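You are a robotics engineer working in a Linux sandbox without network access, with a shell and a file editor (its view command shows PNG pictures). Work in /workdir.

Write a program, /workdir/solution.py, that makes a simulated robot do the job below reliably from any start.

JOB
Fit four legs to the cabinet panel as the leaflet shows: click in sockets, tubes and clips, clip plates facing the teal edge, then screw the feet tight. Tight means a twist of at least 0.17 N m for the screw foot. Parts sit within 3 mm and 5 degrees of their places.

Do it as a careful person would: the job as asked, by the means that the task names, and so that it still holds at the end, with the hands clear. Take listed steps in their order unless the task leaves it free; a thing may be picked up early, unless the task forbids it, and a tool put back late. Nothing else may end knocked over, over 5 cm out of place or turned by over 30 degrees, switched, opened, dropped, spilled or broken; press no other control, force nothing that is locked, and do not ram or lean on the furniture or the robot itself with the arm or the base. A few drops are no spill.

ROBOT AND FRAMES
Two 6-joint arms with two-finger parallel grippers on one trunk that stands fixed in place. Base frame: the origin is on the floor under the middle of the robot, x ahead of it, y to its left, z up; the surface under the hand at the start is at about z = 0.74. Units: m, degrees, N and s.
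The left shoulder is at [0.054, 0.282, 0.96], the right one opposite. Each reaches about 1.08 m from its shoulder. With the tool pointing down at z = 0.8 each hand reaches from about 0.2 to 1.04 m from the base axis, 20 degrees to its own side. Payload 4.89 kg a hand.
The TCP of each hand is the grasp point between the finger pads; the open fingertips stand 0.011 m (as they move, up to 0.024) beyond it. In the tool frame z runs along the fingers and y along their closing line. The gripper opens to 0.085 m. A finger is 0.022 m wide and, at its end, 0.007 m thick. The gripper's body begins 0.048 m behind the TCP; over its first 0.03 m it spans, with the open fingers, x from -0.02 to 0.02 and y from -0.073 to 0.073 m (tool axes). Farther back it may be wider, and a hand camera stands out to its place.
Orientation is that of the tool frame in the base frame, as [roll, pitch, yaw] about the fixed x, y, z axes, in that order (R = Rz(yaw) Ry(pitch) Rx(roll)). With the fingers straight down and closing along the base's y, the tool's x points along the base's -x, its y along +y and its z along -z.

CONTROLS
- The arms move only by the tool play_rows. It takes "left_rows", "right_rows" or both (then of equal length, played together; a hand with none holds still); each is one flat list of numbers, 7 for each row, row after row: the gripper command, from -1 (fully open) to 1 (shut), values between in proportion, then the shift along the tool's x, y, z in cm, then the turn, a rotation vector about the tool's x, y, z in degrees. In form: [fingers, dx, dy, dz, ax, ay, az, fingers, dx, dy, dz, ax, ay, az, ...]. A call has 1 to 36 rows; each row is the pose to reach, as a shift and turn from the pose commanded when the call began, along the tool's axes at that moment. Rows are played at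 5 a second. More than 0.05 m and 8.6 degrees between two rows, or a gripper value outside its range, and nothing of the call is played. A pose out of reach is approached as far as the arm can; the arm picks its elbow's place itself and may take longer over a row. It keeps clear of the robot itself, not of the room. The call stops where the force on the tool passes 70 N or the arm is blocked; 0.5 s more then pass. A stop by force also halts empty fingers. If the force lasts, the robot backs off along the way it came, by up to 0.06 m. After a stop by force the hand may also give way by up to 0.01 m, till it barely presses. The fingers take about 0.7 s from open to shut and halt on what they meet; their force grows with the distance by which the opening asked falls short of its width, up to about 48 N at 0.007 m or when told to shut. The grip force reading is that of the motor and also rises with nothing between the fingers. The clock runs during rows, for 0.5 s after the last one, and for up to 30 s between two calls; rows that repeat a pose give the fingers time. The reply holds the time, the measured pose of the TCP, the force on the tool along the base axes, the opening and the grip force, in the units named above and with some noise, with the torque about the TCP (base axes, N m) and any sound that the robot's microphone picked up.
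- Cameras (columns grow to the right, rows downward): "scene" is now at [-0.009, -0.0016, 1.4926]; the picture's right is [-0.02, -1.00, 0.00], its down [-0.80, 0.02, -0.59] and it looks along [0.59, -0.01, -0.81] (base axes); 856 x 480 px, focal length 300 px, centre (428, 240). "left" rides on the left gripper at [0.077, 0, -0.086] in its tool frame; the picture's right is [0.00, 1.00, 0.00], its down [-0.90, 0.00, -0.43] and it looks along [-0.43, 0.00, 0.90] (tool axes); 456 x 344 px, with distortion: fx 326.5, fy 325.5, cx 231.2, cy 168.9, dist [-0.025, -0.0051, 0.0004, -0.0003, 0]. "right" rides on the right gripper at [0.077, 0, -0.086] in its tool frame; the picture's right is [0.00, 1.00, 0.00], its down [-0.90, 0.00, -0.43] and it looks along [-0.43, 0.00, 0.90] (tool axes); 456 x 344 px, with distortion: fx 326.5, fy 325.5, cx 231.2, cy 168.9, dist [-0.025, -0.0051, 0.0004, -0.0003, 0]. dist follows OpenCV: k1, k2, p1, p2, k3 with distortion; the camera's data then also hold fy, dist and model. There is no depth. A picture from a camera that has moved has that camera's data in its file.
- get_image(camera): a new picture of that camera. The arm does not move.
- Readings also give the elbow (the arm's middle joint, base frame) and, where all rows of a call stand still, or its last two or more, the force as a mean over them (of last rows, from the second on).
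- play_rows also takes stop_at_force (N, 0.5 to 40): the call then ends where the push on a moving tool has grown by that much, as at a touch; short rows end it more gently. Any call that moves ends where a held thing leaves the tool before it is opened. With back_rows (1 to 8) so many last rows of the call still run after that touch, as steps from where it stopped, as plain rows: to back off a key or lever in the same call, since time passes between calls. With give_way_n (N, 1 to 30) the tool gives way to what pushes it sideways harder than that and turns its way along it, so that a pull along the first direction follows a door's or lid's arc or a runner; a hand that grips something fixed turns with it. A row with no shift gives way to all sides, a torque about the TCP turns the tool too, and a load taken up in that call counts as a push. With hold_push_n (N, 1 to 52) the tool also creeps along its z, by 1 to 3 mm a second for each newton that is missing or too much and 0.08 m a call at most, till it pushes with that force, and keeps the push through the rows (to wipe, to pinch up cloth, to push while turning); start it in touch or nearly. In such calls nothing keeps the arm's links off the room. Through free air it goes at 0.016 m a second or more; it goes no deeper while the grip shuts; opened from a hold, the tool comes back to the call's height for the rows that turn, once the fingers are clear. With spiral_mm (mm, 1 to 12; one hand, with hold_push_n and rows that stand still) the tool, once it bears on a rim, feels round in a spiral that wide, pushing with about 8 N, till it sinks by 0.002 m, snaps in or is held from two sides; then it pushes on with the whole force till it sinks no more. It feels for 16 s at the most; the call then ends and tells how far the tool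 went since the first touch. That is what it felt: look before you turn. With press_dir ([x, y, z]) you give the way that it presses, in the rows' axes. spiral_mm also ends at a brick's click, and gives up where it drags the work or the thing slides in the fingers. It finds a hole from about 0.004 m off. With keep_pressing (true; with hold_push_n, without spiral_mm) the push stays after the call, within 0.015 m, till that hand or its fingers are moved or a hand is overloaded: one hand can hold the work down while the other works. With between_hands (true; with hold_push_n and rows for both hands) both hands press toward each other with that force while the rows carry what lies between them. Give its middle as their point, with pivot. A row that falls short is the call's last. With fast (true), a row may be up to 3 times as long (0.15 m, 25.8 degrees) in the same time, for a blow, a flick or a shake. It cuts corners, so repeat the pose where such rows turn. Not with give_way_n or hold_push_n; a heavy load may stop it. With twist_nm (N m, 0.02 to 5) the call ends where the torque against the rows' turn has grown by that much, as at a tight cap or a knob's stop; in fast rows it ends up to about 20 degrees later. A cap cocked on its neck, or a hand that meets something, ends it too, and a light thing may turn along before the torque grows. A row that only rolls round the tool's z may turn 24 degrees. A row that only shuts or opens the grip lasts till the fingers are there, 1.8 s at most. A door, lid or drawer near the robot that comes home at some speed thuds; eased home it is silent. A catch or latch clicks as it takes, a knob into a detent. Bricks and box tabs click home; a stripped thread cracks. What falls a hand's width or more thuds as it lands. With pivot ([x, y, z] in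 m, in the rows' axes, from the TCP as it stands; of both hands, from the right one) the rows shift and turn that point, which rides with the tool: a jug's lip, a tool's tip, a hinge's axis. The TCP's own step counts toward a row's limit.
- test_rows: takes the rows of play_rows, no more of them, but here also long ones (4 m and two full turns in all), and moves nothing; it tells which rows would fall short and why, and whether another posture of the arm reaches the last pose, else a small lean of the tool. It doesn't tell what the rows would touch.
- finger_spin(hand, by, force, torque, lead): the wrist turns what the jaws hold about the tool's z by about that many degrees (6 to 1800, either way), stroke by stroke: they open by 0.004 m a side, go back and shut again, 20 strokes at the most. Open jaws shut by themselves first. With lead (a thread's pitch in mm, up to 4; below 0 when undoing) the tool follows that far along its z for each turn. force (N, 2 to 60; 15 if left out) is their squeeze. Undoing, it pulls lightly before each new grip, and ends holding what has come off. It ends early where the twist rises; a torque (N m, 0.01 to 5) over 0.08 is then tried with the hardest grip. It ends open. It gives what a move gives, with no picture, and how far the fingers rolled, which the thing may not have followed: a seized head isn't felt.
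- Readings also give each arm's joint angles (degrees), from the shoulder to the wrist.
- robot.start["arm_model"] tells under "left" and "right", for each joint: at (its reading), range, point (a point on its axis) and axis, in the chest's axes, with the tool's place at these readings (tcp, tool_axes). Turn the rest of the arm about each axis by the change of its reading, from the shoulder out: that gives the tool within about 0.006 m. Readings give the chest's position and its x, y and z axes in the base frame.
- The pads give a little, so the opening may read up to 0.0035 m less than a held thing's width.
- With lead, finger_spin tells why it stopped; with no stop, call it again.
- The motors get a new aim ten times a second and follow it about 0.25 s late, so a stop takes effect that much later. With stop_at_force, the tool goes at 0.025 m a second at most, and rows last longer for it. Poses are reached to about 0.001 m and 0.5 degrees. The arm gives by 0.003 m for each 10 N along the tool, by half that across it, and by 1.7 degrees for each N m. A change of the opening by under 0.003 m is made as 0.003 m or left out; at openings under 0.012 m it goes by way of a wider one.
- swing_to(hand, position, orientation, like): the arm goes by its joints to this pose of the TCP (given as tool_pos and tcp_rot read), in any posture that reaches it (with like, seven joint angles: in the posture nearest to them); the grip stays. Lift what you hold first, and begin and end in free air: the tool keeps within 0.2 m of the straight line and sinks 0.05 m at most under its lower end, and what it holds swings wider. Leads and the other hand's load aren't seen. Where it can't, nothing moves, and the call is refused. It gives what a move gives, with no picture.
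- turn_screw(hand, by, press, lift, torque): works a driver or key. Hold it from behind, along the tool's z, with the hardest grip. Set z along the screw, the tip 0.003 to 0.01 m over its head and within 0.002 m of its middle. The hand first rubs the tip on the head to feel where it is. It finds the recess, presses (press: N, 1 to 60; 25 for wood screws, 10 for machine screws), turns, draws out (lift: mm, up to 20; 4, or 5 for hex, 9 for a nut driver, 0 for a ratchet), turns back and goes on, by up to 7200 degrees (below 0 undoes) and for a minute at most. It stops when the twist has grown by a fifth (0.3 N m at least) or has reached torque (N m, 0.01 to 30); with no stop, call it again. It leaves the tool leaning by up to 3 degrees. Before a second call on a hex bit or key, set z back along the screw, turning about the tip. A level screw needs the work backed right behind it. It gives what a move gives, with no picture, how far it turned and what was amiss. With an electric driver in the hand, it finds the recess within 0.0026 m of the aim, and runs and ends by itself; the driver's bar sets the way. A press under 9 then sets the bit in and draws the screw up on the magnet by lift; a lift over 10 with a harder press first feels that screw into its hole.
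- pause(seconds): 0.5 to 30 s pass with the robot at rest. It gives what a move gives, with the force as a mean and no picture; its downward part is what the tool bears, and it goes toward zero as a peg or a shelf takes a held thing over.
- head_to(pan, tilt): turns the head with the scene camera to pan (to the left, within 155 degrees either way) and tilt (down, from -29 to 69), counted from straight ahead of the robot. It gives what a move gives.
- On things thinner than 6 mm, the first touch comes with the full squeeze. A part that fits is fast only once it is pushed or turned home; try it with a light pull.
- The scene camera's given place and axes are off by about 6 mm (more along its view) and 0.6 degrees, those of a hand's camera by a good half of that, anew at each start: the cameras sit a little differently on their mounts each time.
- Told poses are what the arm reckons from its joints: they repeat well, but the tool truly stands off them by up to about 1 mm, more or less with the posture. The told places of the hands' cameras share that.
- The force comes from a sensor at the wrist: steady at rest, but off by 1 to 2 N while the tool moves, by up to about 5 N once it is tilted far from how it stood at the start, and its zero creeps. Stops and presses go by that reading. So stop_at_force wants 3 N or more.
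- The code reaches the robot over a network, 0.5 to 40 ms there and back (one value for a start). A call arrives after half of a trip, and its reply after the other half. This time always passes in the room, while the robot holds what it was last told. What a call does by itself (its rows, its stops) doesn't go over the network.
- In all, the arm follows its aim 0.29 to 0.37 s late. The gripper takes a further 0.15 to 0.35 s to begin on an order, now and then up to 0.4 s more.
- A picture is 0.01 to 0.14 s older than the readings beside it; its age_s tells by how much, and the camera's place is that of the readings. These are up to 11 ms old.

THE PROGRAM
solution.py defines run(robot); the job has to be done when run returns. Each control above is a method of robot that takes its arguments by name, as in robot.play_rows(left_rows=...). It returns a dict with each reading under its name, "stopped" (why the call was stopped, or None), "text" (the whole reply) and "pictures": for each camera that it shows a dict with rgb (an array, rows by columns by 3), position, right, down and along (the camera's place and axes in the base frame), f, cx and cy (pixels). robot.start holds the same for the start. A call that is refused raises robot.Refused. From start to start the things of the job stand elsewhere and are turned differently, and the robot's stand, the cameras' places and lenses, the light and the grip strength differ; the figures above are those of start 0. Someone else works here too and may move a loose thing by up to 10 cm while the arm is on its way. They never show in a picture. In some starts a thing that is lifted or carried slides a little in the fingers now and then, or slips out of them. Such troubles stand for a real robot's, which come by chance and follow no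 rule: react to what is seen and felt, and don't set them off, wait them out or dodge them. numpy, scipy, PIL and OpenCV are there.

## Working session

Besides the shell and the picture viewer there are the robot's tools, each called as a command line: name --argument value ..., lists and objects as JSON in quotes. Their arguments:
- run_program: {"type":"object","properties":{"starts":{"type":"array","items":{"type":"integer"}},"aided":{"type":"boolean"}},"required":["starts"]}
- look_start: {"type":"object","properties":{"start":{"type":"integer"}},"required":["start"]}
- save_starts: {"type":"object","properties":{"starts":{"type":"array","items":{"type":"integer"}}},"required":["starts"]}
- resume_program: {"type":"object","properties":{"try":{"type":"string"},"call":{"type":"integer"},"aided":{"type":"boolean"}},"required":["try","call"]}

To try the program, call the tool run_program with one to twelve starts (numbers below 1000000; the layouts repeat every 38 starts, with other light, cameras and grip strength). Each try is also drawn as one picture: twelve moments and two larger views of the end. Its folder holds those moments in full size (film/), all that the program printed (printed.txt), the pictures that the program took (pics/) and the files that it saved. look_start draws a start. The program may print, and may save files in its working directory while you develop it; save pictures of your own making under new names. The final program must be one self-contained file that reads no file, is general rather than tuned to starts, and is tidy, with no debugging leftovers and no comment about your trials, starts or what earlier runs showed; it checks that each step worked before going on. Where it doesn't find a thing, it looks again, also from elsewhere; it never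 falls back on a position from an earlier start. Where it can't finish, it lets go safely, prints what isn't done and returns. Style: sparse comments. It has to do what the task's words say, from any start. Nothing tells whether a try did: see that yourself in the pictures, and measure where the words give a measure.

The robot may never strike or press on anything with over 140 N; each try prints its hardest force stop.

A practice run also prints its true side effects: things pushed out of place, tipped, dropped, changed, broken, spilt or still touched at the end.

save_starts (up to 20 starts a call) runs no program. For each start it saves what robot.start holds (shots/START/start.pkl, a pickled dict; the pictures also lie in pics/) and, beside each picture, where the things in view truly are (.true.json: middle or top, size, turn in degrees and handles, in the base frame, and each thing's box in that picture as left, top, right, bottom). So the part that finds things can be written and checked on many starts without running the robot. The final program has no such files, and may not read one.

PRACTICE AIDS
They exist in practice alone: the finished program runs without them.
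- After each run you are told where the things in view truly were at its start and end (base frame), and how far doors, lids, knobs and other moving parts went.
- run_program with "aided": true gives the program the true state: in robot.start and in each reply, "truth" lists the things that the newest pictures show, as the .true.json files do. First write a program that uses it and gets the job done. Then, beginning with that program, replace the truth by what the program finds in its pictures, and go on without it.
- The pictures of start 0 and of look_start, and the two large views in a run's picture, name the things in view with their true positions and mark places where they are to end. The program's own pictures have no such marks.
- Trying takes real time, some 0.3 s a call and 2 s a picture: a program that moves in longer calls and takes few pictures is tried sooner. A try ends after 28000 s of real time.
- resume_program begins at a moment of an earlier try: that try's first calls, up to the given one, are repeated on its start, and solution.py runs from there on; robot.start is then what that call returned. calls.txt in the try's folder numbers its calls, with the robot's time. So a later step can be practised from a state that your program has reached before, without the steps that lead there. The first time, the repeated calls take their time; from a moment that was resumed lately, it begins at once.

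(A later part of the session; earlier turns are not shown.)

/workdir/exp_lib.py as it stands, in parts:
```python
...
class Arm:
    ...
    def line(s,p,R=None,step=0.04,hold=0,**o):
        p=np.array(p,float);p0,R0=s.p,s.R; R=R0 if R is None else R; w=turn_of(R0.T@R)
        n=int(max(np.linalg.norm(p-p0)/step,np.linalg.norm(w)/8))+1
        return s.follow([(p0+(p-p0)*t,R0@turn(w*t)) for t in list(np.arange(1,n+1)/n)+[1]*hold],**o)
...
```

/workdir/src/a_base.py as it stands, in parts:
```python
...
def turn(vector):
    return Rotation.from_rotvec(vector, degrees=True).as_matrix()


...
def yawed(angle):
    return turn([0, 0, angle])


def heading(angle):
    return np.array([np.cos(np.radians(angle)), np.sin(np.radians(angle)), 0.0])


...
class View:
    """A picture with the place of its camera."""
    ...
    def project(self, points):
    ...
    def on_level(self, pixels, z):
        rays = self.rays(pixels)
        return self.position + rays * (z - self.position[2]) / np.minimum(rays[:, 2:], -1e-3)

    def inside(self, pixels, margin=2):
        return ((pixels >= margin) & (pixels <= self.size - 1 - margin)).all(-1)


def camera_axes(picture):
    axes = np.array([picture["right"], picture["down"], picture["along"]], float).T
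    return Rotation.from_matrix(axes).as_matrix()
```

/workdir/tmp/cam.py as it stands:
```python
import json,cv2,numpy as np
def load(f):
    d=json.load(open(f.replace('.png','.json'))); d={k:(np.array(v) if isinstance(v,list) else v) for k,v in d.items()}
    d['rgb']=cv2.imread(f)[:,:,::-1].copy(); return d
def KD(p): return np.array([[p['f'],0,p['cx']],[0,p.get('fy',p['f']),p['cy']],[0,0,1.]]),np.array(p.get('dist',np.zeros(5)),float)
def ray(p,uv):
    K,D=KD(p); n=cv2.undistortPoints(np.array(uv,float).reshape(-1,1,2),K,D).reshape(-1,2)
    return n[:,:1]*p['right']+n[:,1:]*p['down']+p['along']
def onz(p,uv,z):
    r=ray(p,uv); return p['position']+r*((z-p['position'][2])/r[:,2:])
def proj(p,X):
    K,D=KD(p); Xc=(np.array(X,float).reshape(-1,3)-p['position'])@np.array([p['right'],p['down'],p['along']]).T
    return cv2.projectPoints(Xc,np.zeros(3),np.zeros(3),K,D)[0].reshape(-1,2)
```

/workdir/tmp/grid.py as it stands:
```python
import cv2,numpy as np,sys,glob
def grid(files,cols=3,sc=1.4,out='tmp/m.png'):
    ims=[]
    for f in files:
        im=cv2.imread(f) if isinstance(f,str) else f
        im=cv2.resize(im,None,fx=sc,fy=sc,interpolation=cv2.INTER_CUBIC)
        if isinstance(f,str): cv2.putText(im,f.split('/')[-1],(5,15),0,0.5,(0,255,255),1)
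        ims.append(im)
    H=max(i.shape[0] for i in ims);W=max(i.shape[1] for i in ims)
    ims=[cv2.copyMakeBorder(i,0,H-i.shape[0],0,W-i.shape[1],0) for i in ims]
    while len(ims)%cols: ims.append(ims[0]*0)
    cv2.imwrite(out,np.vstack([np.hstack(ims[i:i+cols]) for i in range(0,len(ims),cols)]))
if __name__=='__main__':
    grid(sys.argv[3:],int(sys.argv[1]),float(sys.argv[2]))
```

View /workdir/tmp/m.png

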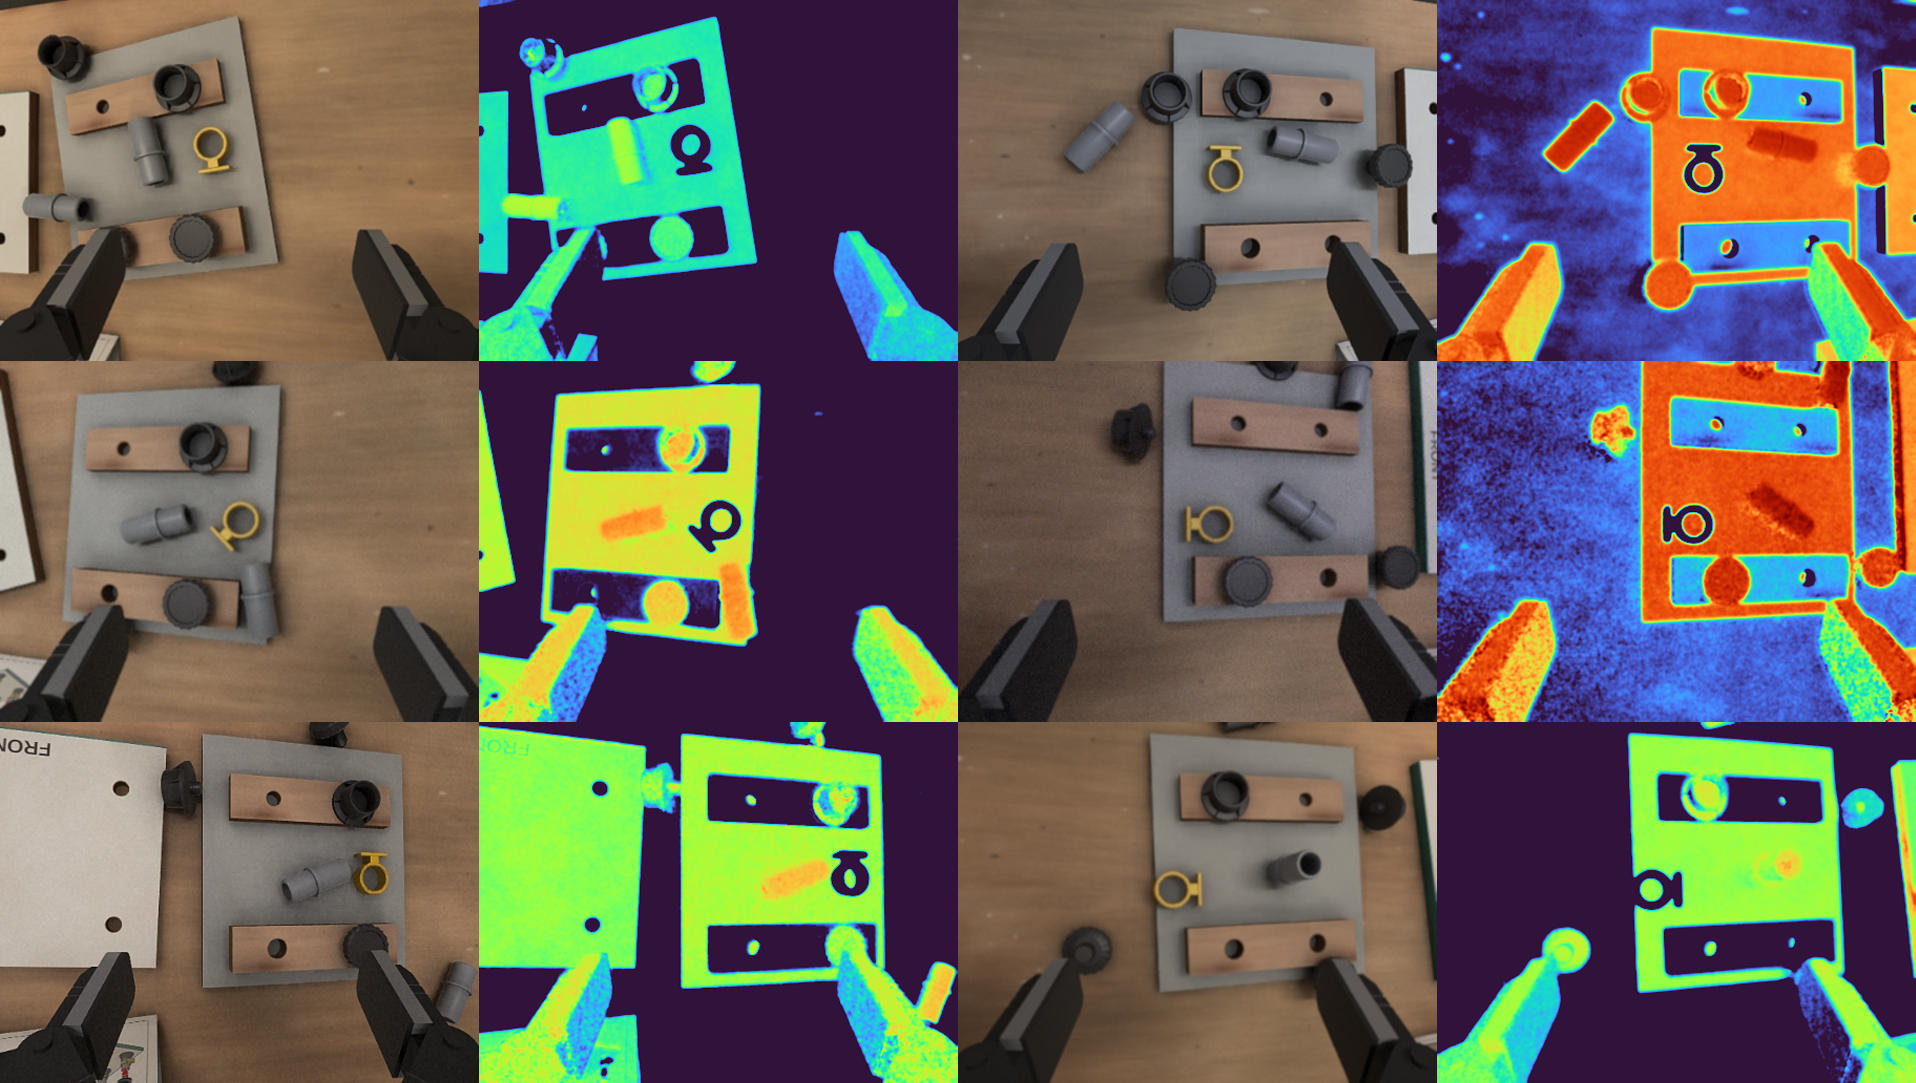

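```bash
cd /workdir; python3 - <<'E'
import sys; sys.path.insert(0,'tmp')
from cam import *
from grid import grid
def ortho(f,c,W=100,z0=-260,z1=35,k=3):
    p=load(f); a,b=np.meshgrid(np.arange(-W*k,W*k)/k,np.arange(z0*k,z1*k)/k)
    X=np.array(c)+(a[...,None]*np.array([1,0,0])+b[...,None]*np.array([0,0,-1]))/1000
    uv=proj(p,X.reshape(-1,3)).reshape(*a.shape,2).astype('f4')
    im=cv2.remap(p['rgb'],uv[...,0],uv[...,1],cv2.INTER_CUBIC)[:,:,::-1]
    im=(255*(im/255.)**0.5).astype('uint8').copy()
    for t in range(-260,101,20):
        col=(0,0,255) if t==0 else (255,0,0)
        cv2.line(im,((t+W)*k,0),((t+W)*k,9999),col,1); cv2.line(im,(0,(t-z0)*k),(9999,(t-z0)*k),col,1)
    return im
d='runs/007_start0/pics/'
grid([ortho(d+'018_right.png',[0.447,0.1,1.0],z0=-200),ortho(d+'040_right.png',[0.447,0.1,1.0],z0=-200),ortho(d+'045_right.png',[0.447,0.1,1.0],z0=-200)],3,1.0)
E
```

```text
(no output)
```

View /workdir/tmp/m.png

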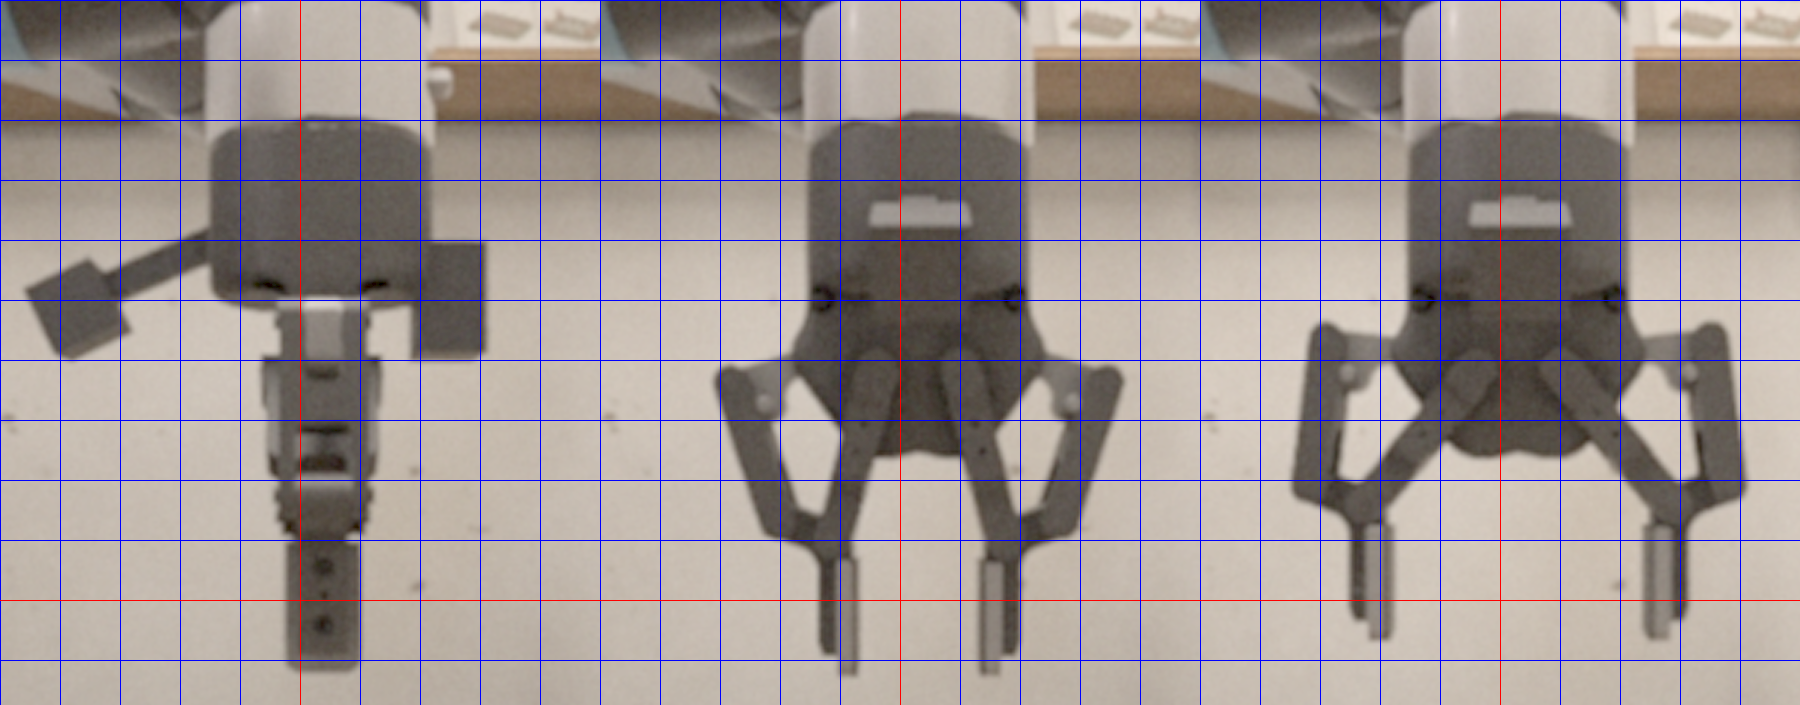

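```bash
cd /workdir; cat > tmp/cal0.py <<'E'
import sys,pickle,itertools; sys.path.insert(0,'src'); sys.path.insert(0,'tmp')
from a_base import *
def mk(p): return View(p,np.array(p['position']),camera_axes(p))
def sample(im,uv):
    uv=np.asarray(uv,'f4'); sh=uv.shape[:-1]; uv=uv.reshape(-1,sh[-1],2)
    return cv2.remap(im,uv,None,cv2.INTER_LINEAR,borderMode=cv2.BORDER_REPLICATE).reshape(sh+im.shape[2:])
def holes(v):
    g=cv2.GaussianBlur(v.rgb.astype('f4').mean(2),(0,0),0.7)
    h=v.position[2]-0.758
    k=int(v.focal[0]*0.026/h)|1
    cl=cv2.morphologyEx(g,cv2.MORPH_CLOSE,cv2.getStructuringElement(cv2.MORPH_ELLIPSE,(k,k)))
    m=(g<0.72*cl)&(cl>0.7*np.percentile(cl,97))
    n,l,st,c=cv2.connectedComponentsWithStats(m.astype('u1'))
    out=[]
    for i in range(1,n):
        X=v.on_level(c[i:i+1],0.758)[0]
        ring=v.project(X+0.0075*np.array([heading(a) for a in range(0,360,15)]))
        a=cv2.contourArea(ring.astype('f4'))
        if not(0.6*a<st[i,4]<1.6*a) or not v.inside(ring,4).all(): continue
        t=np.arange(0.004,0.0111,0.0001); d=np.array([heading(a) for a in range(0,360,15)])
        for it in range(2):
            pr=sample(g,v.project(X+d[:,None]*t[:,None]))
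            gr=ndimage.gaussian_filter1d(pr,6,axis=1,order=1); r=t[gr.argmax(1)]
            sol=np.linalg.lstsq(np.c_[d[:,:2],np.ones(24)],r,rcond=None)[0]; X=X+[*sol[:2],0]
        res=np.std(r-np.c_[d[:,:2],np.ones(24)]@sol)
        if res<0.0005: out.append((X,sol[2]))
    return out
if __name__=='__main__':
  for s in (0,1,2,5,7,11):
    D=pickle.load(open(f'data/survey_{s}.pkl','rb'))
    P=[t for t in D[0][1]['truth'] if t['name'][:3]=='cab'][0]
    for hand in ('left','right'):
        V=[mk(d[2]['pictures'][d[1]]) for d in D[1:] if d[0]=='calib' and d[1]==hand]
        sg=np.array([[1,1],[1,-1],[-1,1],[-1,-1]])
        obs=[];rad=[]
        for j,v in enumerate(V):
            for X,r in holes(v):
                loc=(X-P['centre'])@yawed(P['yaw']); k=np.linalg.norm(sg*[0.105,0.07]-loc[:2],axis=1)
                if k.min()<0.02: obs.append((j,k.argmin(),v.project(X))); rad.append(r)
        def res(x):
            H=np.c_[sg*[0.105,0.07]*[1,1+x[10]]+[x[11],0]*sg,np.zeros(4)]@yawed(x[8]).T+[x[6],x[7],x[9]]
            o=[]
            for j,k,uv in obs:
                v=V[j]; w=View.__new__(View); w.__dict__=dict(v.__dict__); w.position=v.position+v.axes@x[:3]; w.axes=v.axes@turn(x[3:6])
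                o+=list(w.project(H[k])-uv)
            return np.array(o)
        x0=np.array([0,0,0,0,0,0,*P['centre'][:2],P['yaw'],0.758,0,0])
        r=least_squares(res,x0,x_scale=[.001]*3+[.1]*3+[.001,.001,.1,.001,.01,.001])
        x=r.x; print(s,hand,len(obs),'rms',np.std(r.fun).round(2),(x[:3]*1e3).round(1),x[3:6].round(2),((x[6:8]-P['centre'][:2])*1e3).round(1),(x[8]-P['yaw']).round(1),x[9].round(4),(0.105+x[11]).round(4),(0.07*(1+x[10])).round(4),np.mean(rad).round(4))
E
python3 tmp/cal0.py
```

```text
0 left 12 rms 0.11 [ 0.7 -0.2 -0.1] [-0.48  0.27 -0.17] [ 4.6 -0.1] -0.2 0.7575 0.1034 0.0714 0.0079
0 right 11 rms 0.11 [1.6 0.3 3.4] [-0.21  0.41 -0.59] [4.4 0.9] 0.3 0.7582 0.1035 0.0715 0.0078
1 left 12 rms 0.14 [ 0.6 -0.2 -4.3] [0.03 0.35 0.24] [ 3.3 -1.6] -0.3 0.7581 0.105 0.0725 0.008
1 right 11 rms 0.1 [-2.  -1.4  3.4] [ 0.02  0.3  -0.05] [ 3.2 -1.2] 0.3 0.7582 0.1053 0.0727 0.0082
2 left 15 rms 0.1 [ 1.1  2.7 -4.9] [-0.01  0.27 -0.11] [-1.1  2.9] 0.2 0.7582 0.106 0.0732 0.008
2 right 15 rms 0.04 [ 0.8 -0.  -0.1] [ 0.25 -0.04  0.05] [0.5 2.8] -0.4 0.7576 0.1048 0.0723 0.0079
5 left 14 rms 0.1 [-3.5 -1.8  4.3] [-0.03  0.15 -0.41] [-1.   3.5] 0.3 0.7581 0.105 0.0725 0.008
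5 right 14 rms 0.11 [-1.7 -0.6  1. ] [-0.23 -0.31  0.26] [-1.1  2.5] -0.1 0.7577 0.1046 0.0722 0.0082
7 left 16 rms 0.06 [ 3.3 -1.1 -1.5] [ 0.32 -0.11 -0.45] [-0.1  2.9] -0.2 0.7578 0.1055 0.0728 0.0082
7 right 14 rms 0.07 [-1.   1.6 11.5] [-0.04 -0.25  0.21] [0.5 3.6] -0.3 0.7579 0.1051 0.0725 0.0082
11 left 11 rms 0.09 [-0.3  0.7 -7.1] [-0.28  0.04  0.77] [3.5 0.6] -0.1 0.7576 0.1049 0.0724 0.008
11 right 12 rms 0.12 [2.  2.4 6.6] [-0.25 -0.03  0.78] [ 3.1 -0.8] -0.6 0.758 0.1047 0.0723 0.0082
```

```bash
cd /workdir; cat > tmp/b0.py <<'E'
from cal0 import *
from grid import grid
ims=[]
for s,hand in ((11,'right'),(2,'right'),(7,'left')):
    D=pickle.load(open(f'data/survey_{s}.pkl','rb'))
    B=[t for t in D[0][1]['truth'] if t['name'][:3]=='par'][0]; print(B)
    cal={(11,'right'):([2,2.4,6.6],[-.25,-.03,.78]),(2,'right'):([.8,0,0],[.25,-.04,.05]),(7,'left'):([3.3,-1.1,-.5],[.32,-.11,-.45])}[s,hand]
    V=[mk(d[2]['pictures'][d[1]]) for d in D[1:] if d[0]=='survey' and d[1]==hand]
    for z in (0.752,0.776):
        a,b=np.meshgrid(np.arange(-160,160,.5),np.arange(-160,160,.5))
        X=np.stack([a,b,0*a],-1)/1000@yawed(B['yaw']).T+[*B['centre'][:2],z]
        acc=0;n=0
        for v0 in V:
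            v=mk(dict(rgb=v0.rgb,f=326.5,fy=325.5,cx=231.2,cy=168.9,dist=v0.dist,position=v0.position+v0.axes@cal[0]/1000,right=(v0.axes@turn(cal[1]))[:,0],down=(v0.axes@turn(cal[1]))[:,1],along=(v0.axes@turn(cal[1]))[:,2]))
            uv=v.project(X); w=v.inside(uv)&~((uv[...,1]>215)&(abs(uv[...,0]-231)>105)); acc=acc+sample(v.rgb.astype('f4'),uv)*w[...,None]; n=n+w
        im=(acc/np.maximum(n,1)[...,None]*1.4).clip(0,255).astype('u1')[:,:,::-1].copy()
        for t in range(20,640,50): cv2.line(im,(t,0),(t,640),(255,0,0),1);cv2.line(im,(0,t),(640,t),(255,0,0),1)
        ims.append(im)
grid(ims[0::2]+ims[1::2],3,1)
E
python3 tmp/b0.py
```

```text
{'name': 'parts board', 'centre': [0.525, -0.22, 0.758], 'size': [0.26, 0.29, 0.036], 'yaw': -90.0, 'tilt': 0, 'foot_top_z': [0.74, 0.776]}
{'name': 'parts board', 'centre': [0.472, -0.328, 0.758], 'size': [0.26, 0.29, 0.036], 'yaw': -87.0, 'tilt': 0, 'foot_top_z': [0.74, 0.776]}
{'name': 'parts board', 'centre': [0.473, 0.272, 0.758], 'size': [0.26, 0.29, 0.036], 'yaw': -93.0, 'tilt': 0, 'foot_top_z': [0.74, 0.776]}
```

View /workdir/tmp/m.png

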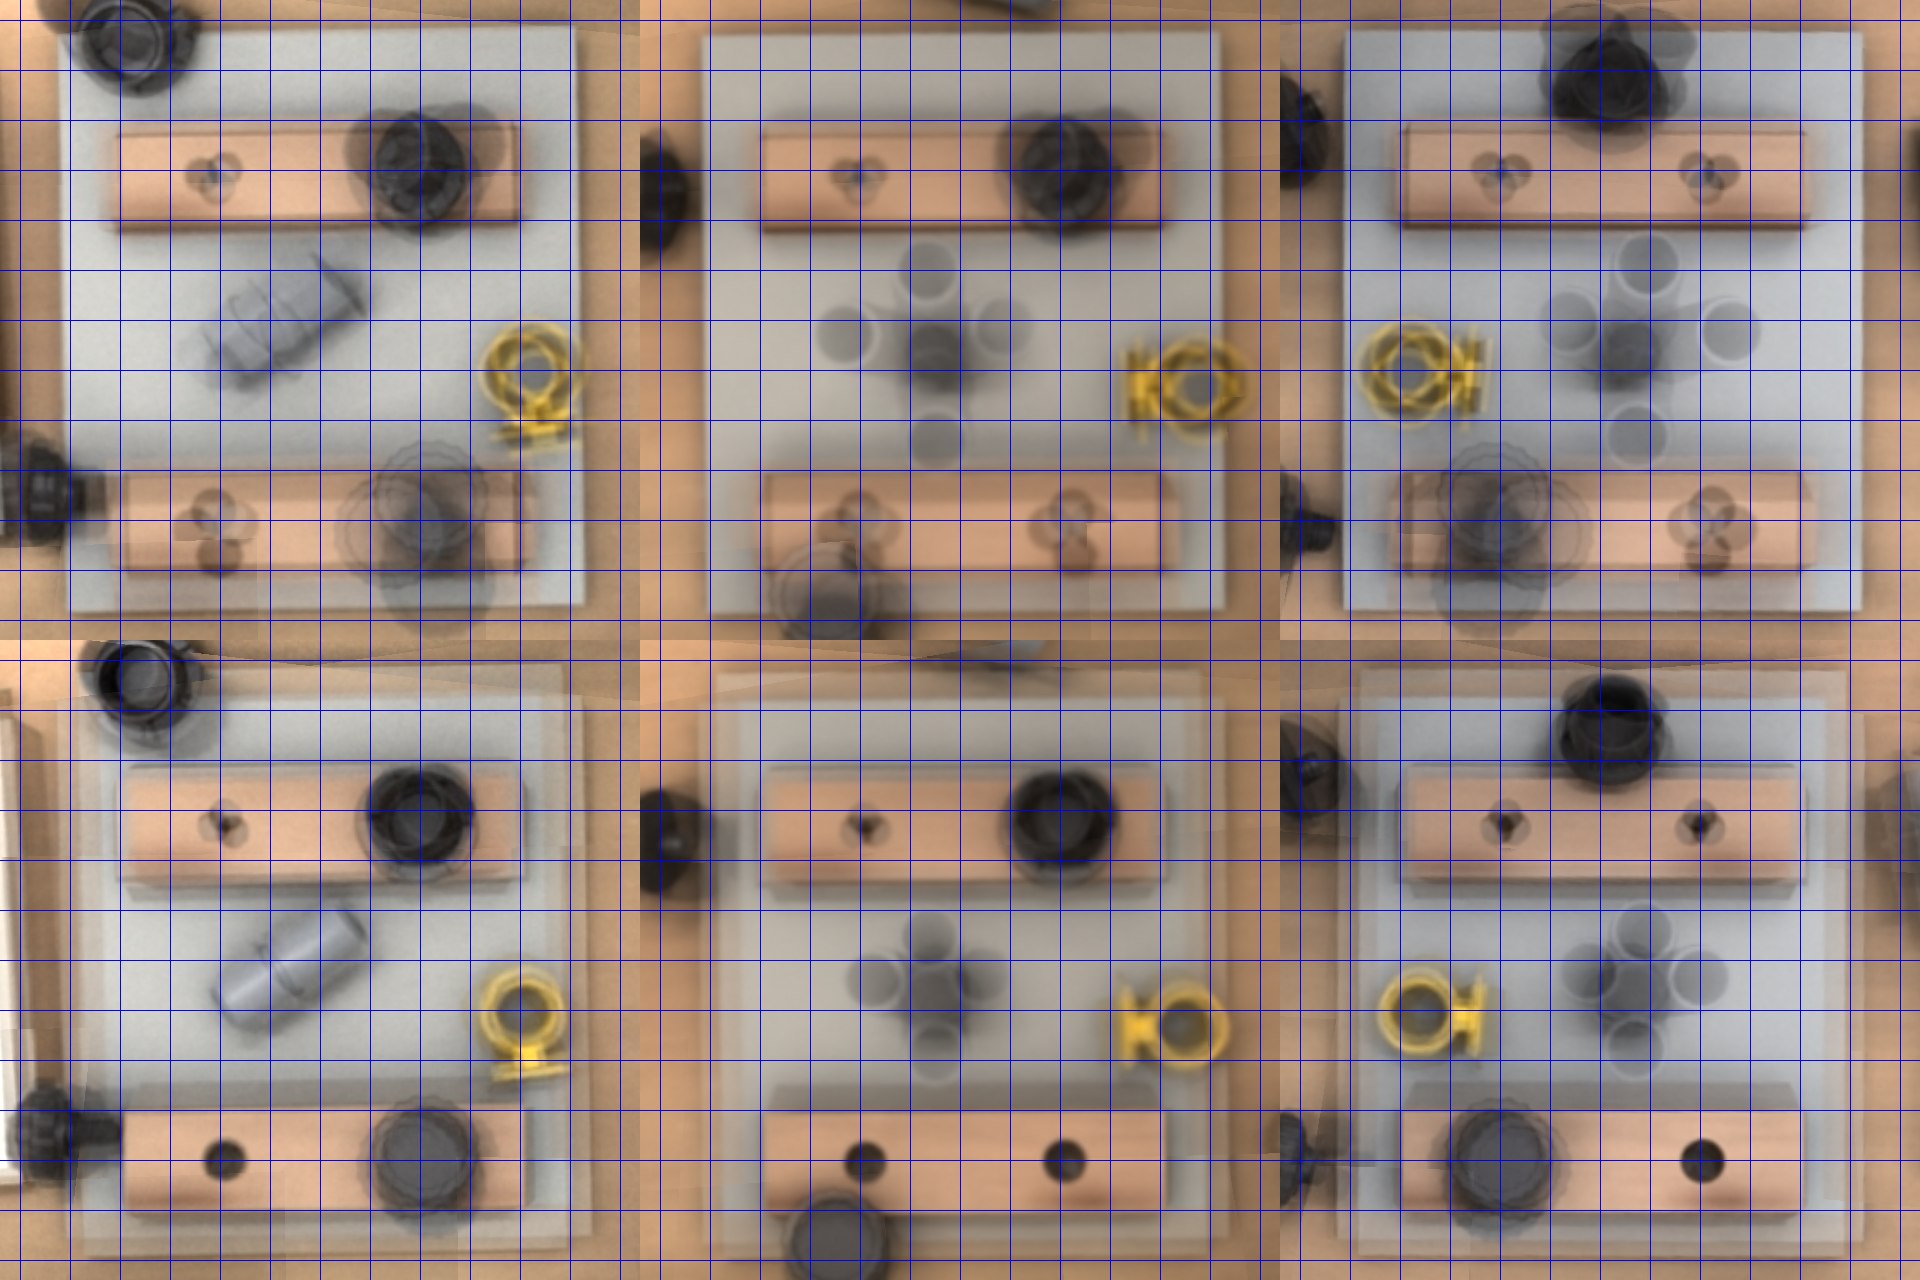

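```bash
cd /workdir; cat > tmp/b1.py <<'E'
from cal0 import *
for s in (0,1,2,5,7,11):
    D=pickle.load(open(f'data/survey_{s}.pkl','rb'))
    P=[t for t in D[0][1]['truth'] if t['name'][:3]=='cab'][0]
    for hand in ('left','right'):
        o=[]
        for d in D[2:]:
            if d[1]!=hand: continue
            v=mk(d[2]['pictures'][hand])
            f=np.log(cv2.GaussianBlur(v.rgb.astype('f4'),(0,0),1.0)+4); b=f[...,2]-(f[...,0]+f[...,1])/2; g=v.rgb.mean(2)
            if d[0]=='calib': m=g>np.percentile(g,80); ref=np.median(b[m])
            else: m=(b>ref-0.06)&(g>60)&(g<150)
            o.append('%3.0f %.3f'%(np.median(g[m]),np.median(b[m])))
        print(s,hand[0],' | '.join(o))
E
python3 tmp/b1.py
```

```text
0 l 180 -0.157 | 173 -0.157 | 169 -0.159 | 193 -0.143 | 114 -0.140 | 115 -0.135 | 123 -0.137 | 116 -0.143
0 r 174 -0.173 | 167 -0.174 | 177 -0.172 | 181 -0.161 | 109 -0.162 | 124 -0.158 | 127 -0.156 | 120 -0.163
1 l 170 -0.010 | 187 -0.009 | 170 -0.010 | 196 -0.003 | 117 0.022 | 111 0.025 | 124 0.025 | 114 0.020
1 r 174 0.016 | 165 0.016 | 170 0.016 | 181 0.022 | 104 0.046 | 113 0.050 | 121 0.050 | 110 0.044
2 l 177 -0.100 | 181 -0.096 | 187 -0.099 | 177 -0.091 | 114 -0.068 | 112 -0.063 | 109 -0.063 | 114 -0.068
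2 r 191 -0.109 | 172 -0.105 | 169 -0.107 | 187 -0.100 | 103 -0.083 | 110 -0.080 | 120 -0.080 | 107 -0.084
5 l 177 -0.067 | 172 -0.067 | 169 -0.069 | 189 -0.060 | 113 -0.040 | 100 -0.034 | 118 -0.034 | 118 -0.039
5 r 173 -0.054 | 166 -0.050 | 158 -0.052 | 179 -0.045 | 110 -0.027 | 110 -0.024 | 108 -0.023 | 115 -0.028
7 l 184 -0.024 | 191 -0.022 | 176 -0.023 | 200 -0.017 | 115 0.012 | 116 0.015 | 113 0.017 | 111 0.012
7 r 183 0.025 | 170 0.026 | 189 0.025 | 187 0.031 | 111 0.065 | 102 0.068 | 110 0.069 | 106 0.065
11 l 174 -0.098 | 162 -0.102 | 170 -0.102 | 167 -0.089 | 111 -0.070 | 103 -0.066 | 118 -0.065 | 116 -0.069
11 r 185 -0.056 | 191 -0.056 | 177 -0.056 | 198 -0.048 | 113 -0.027 | 123 -0.022 | 123 -0.021 | 120 -0.028
```

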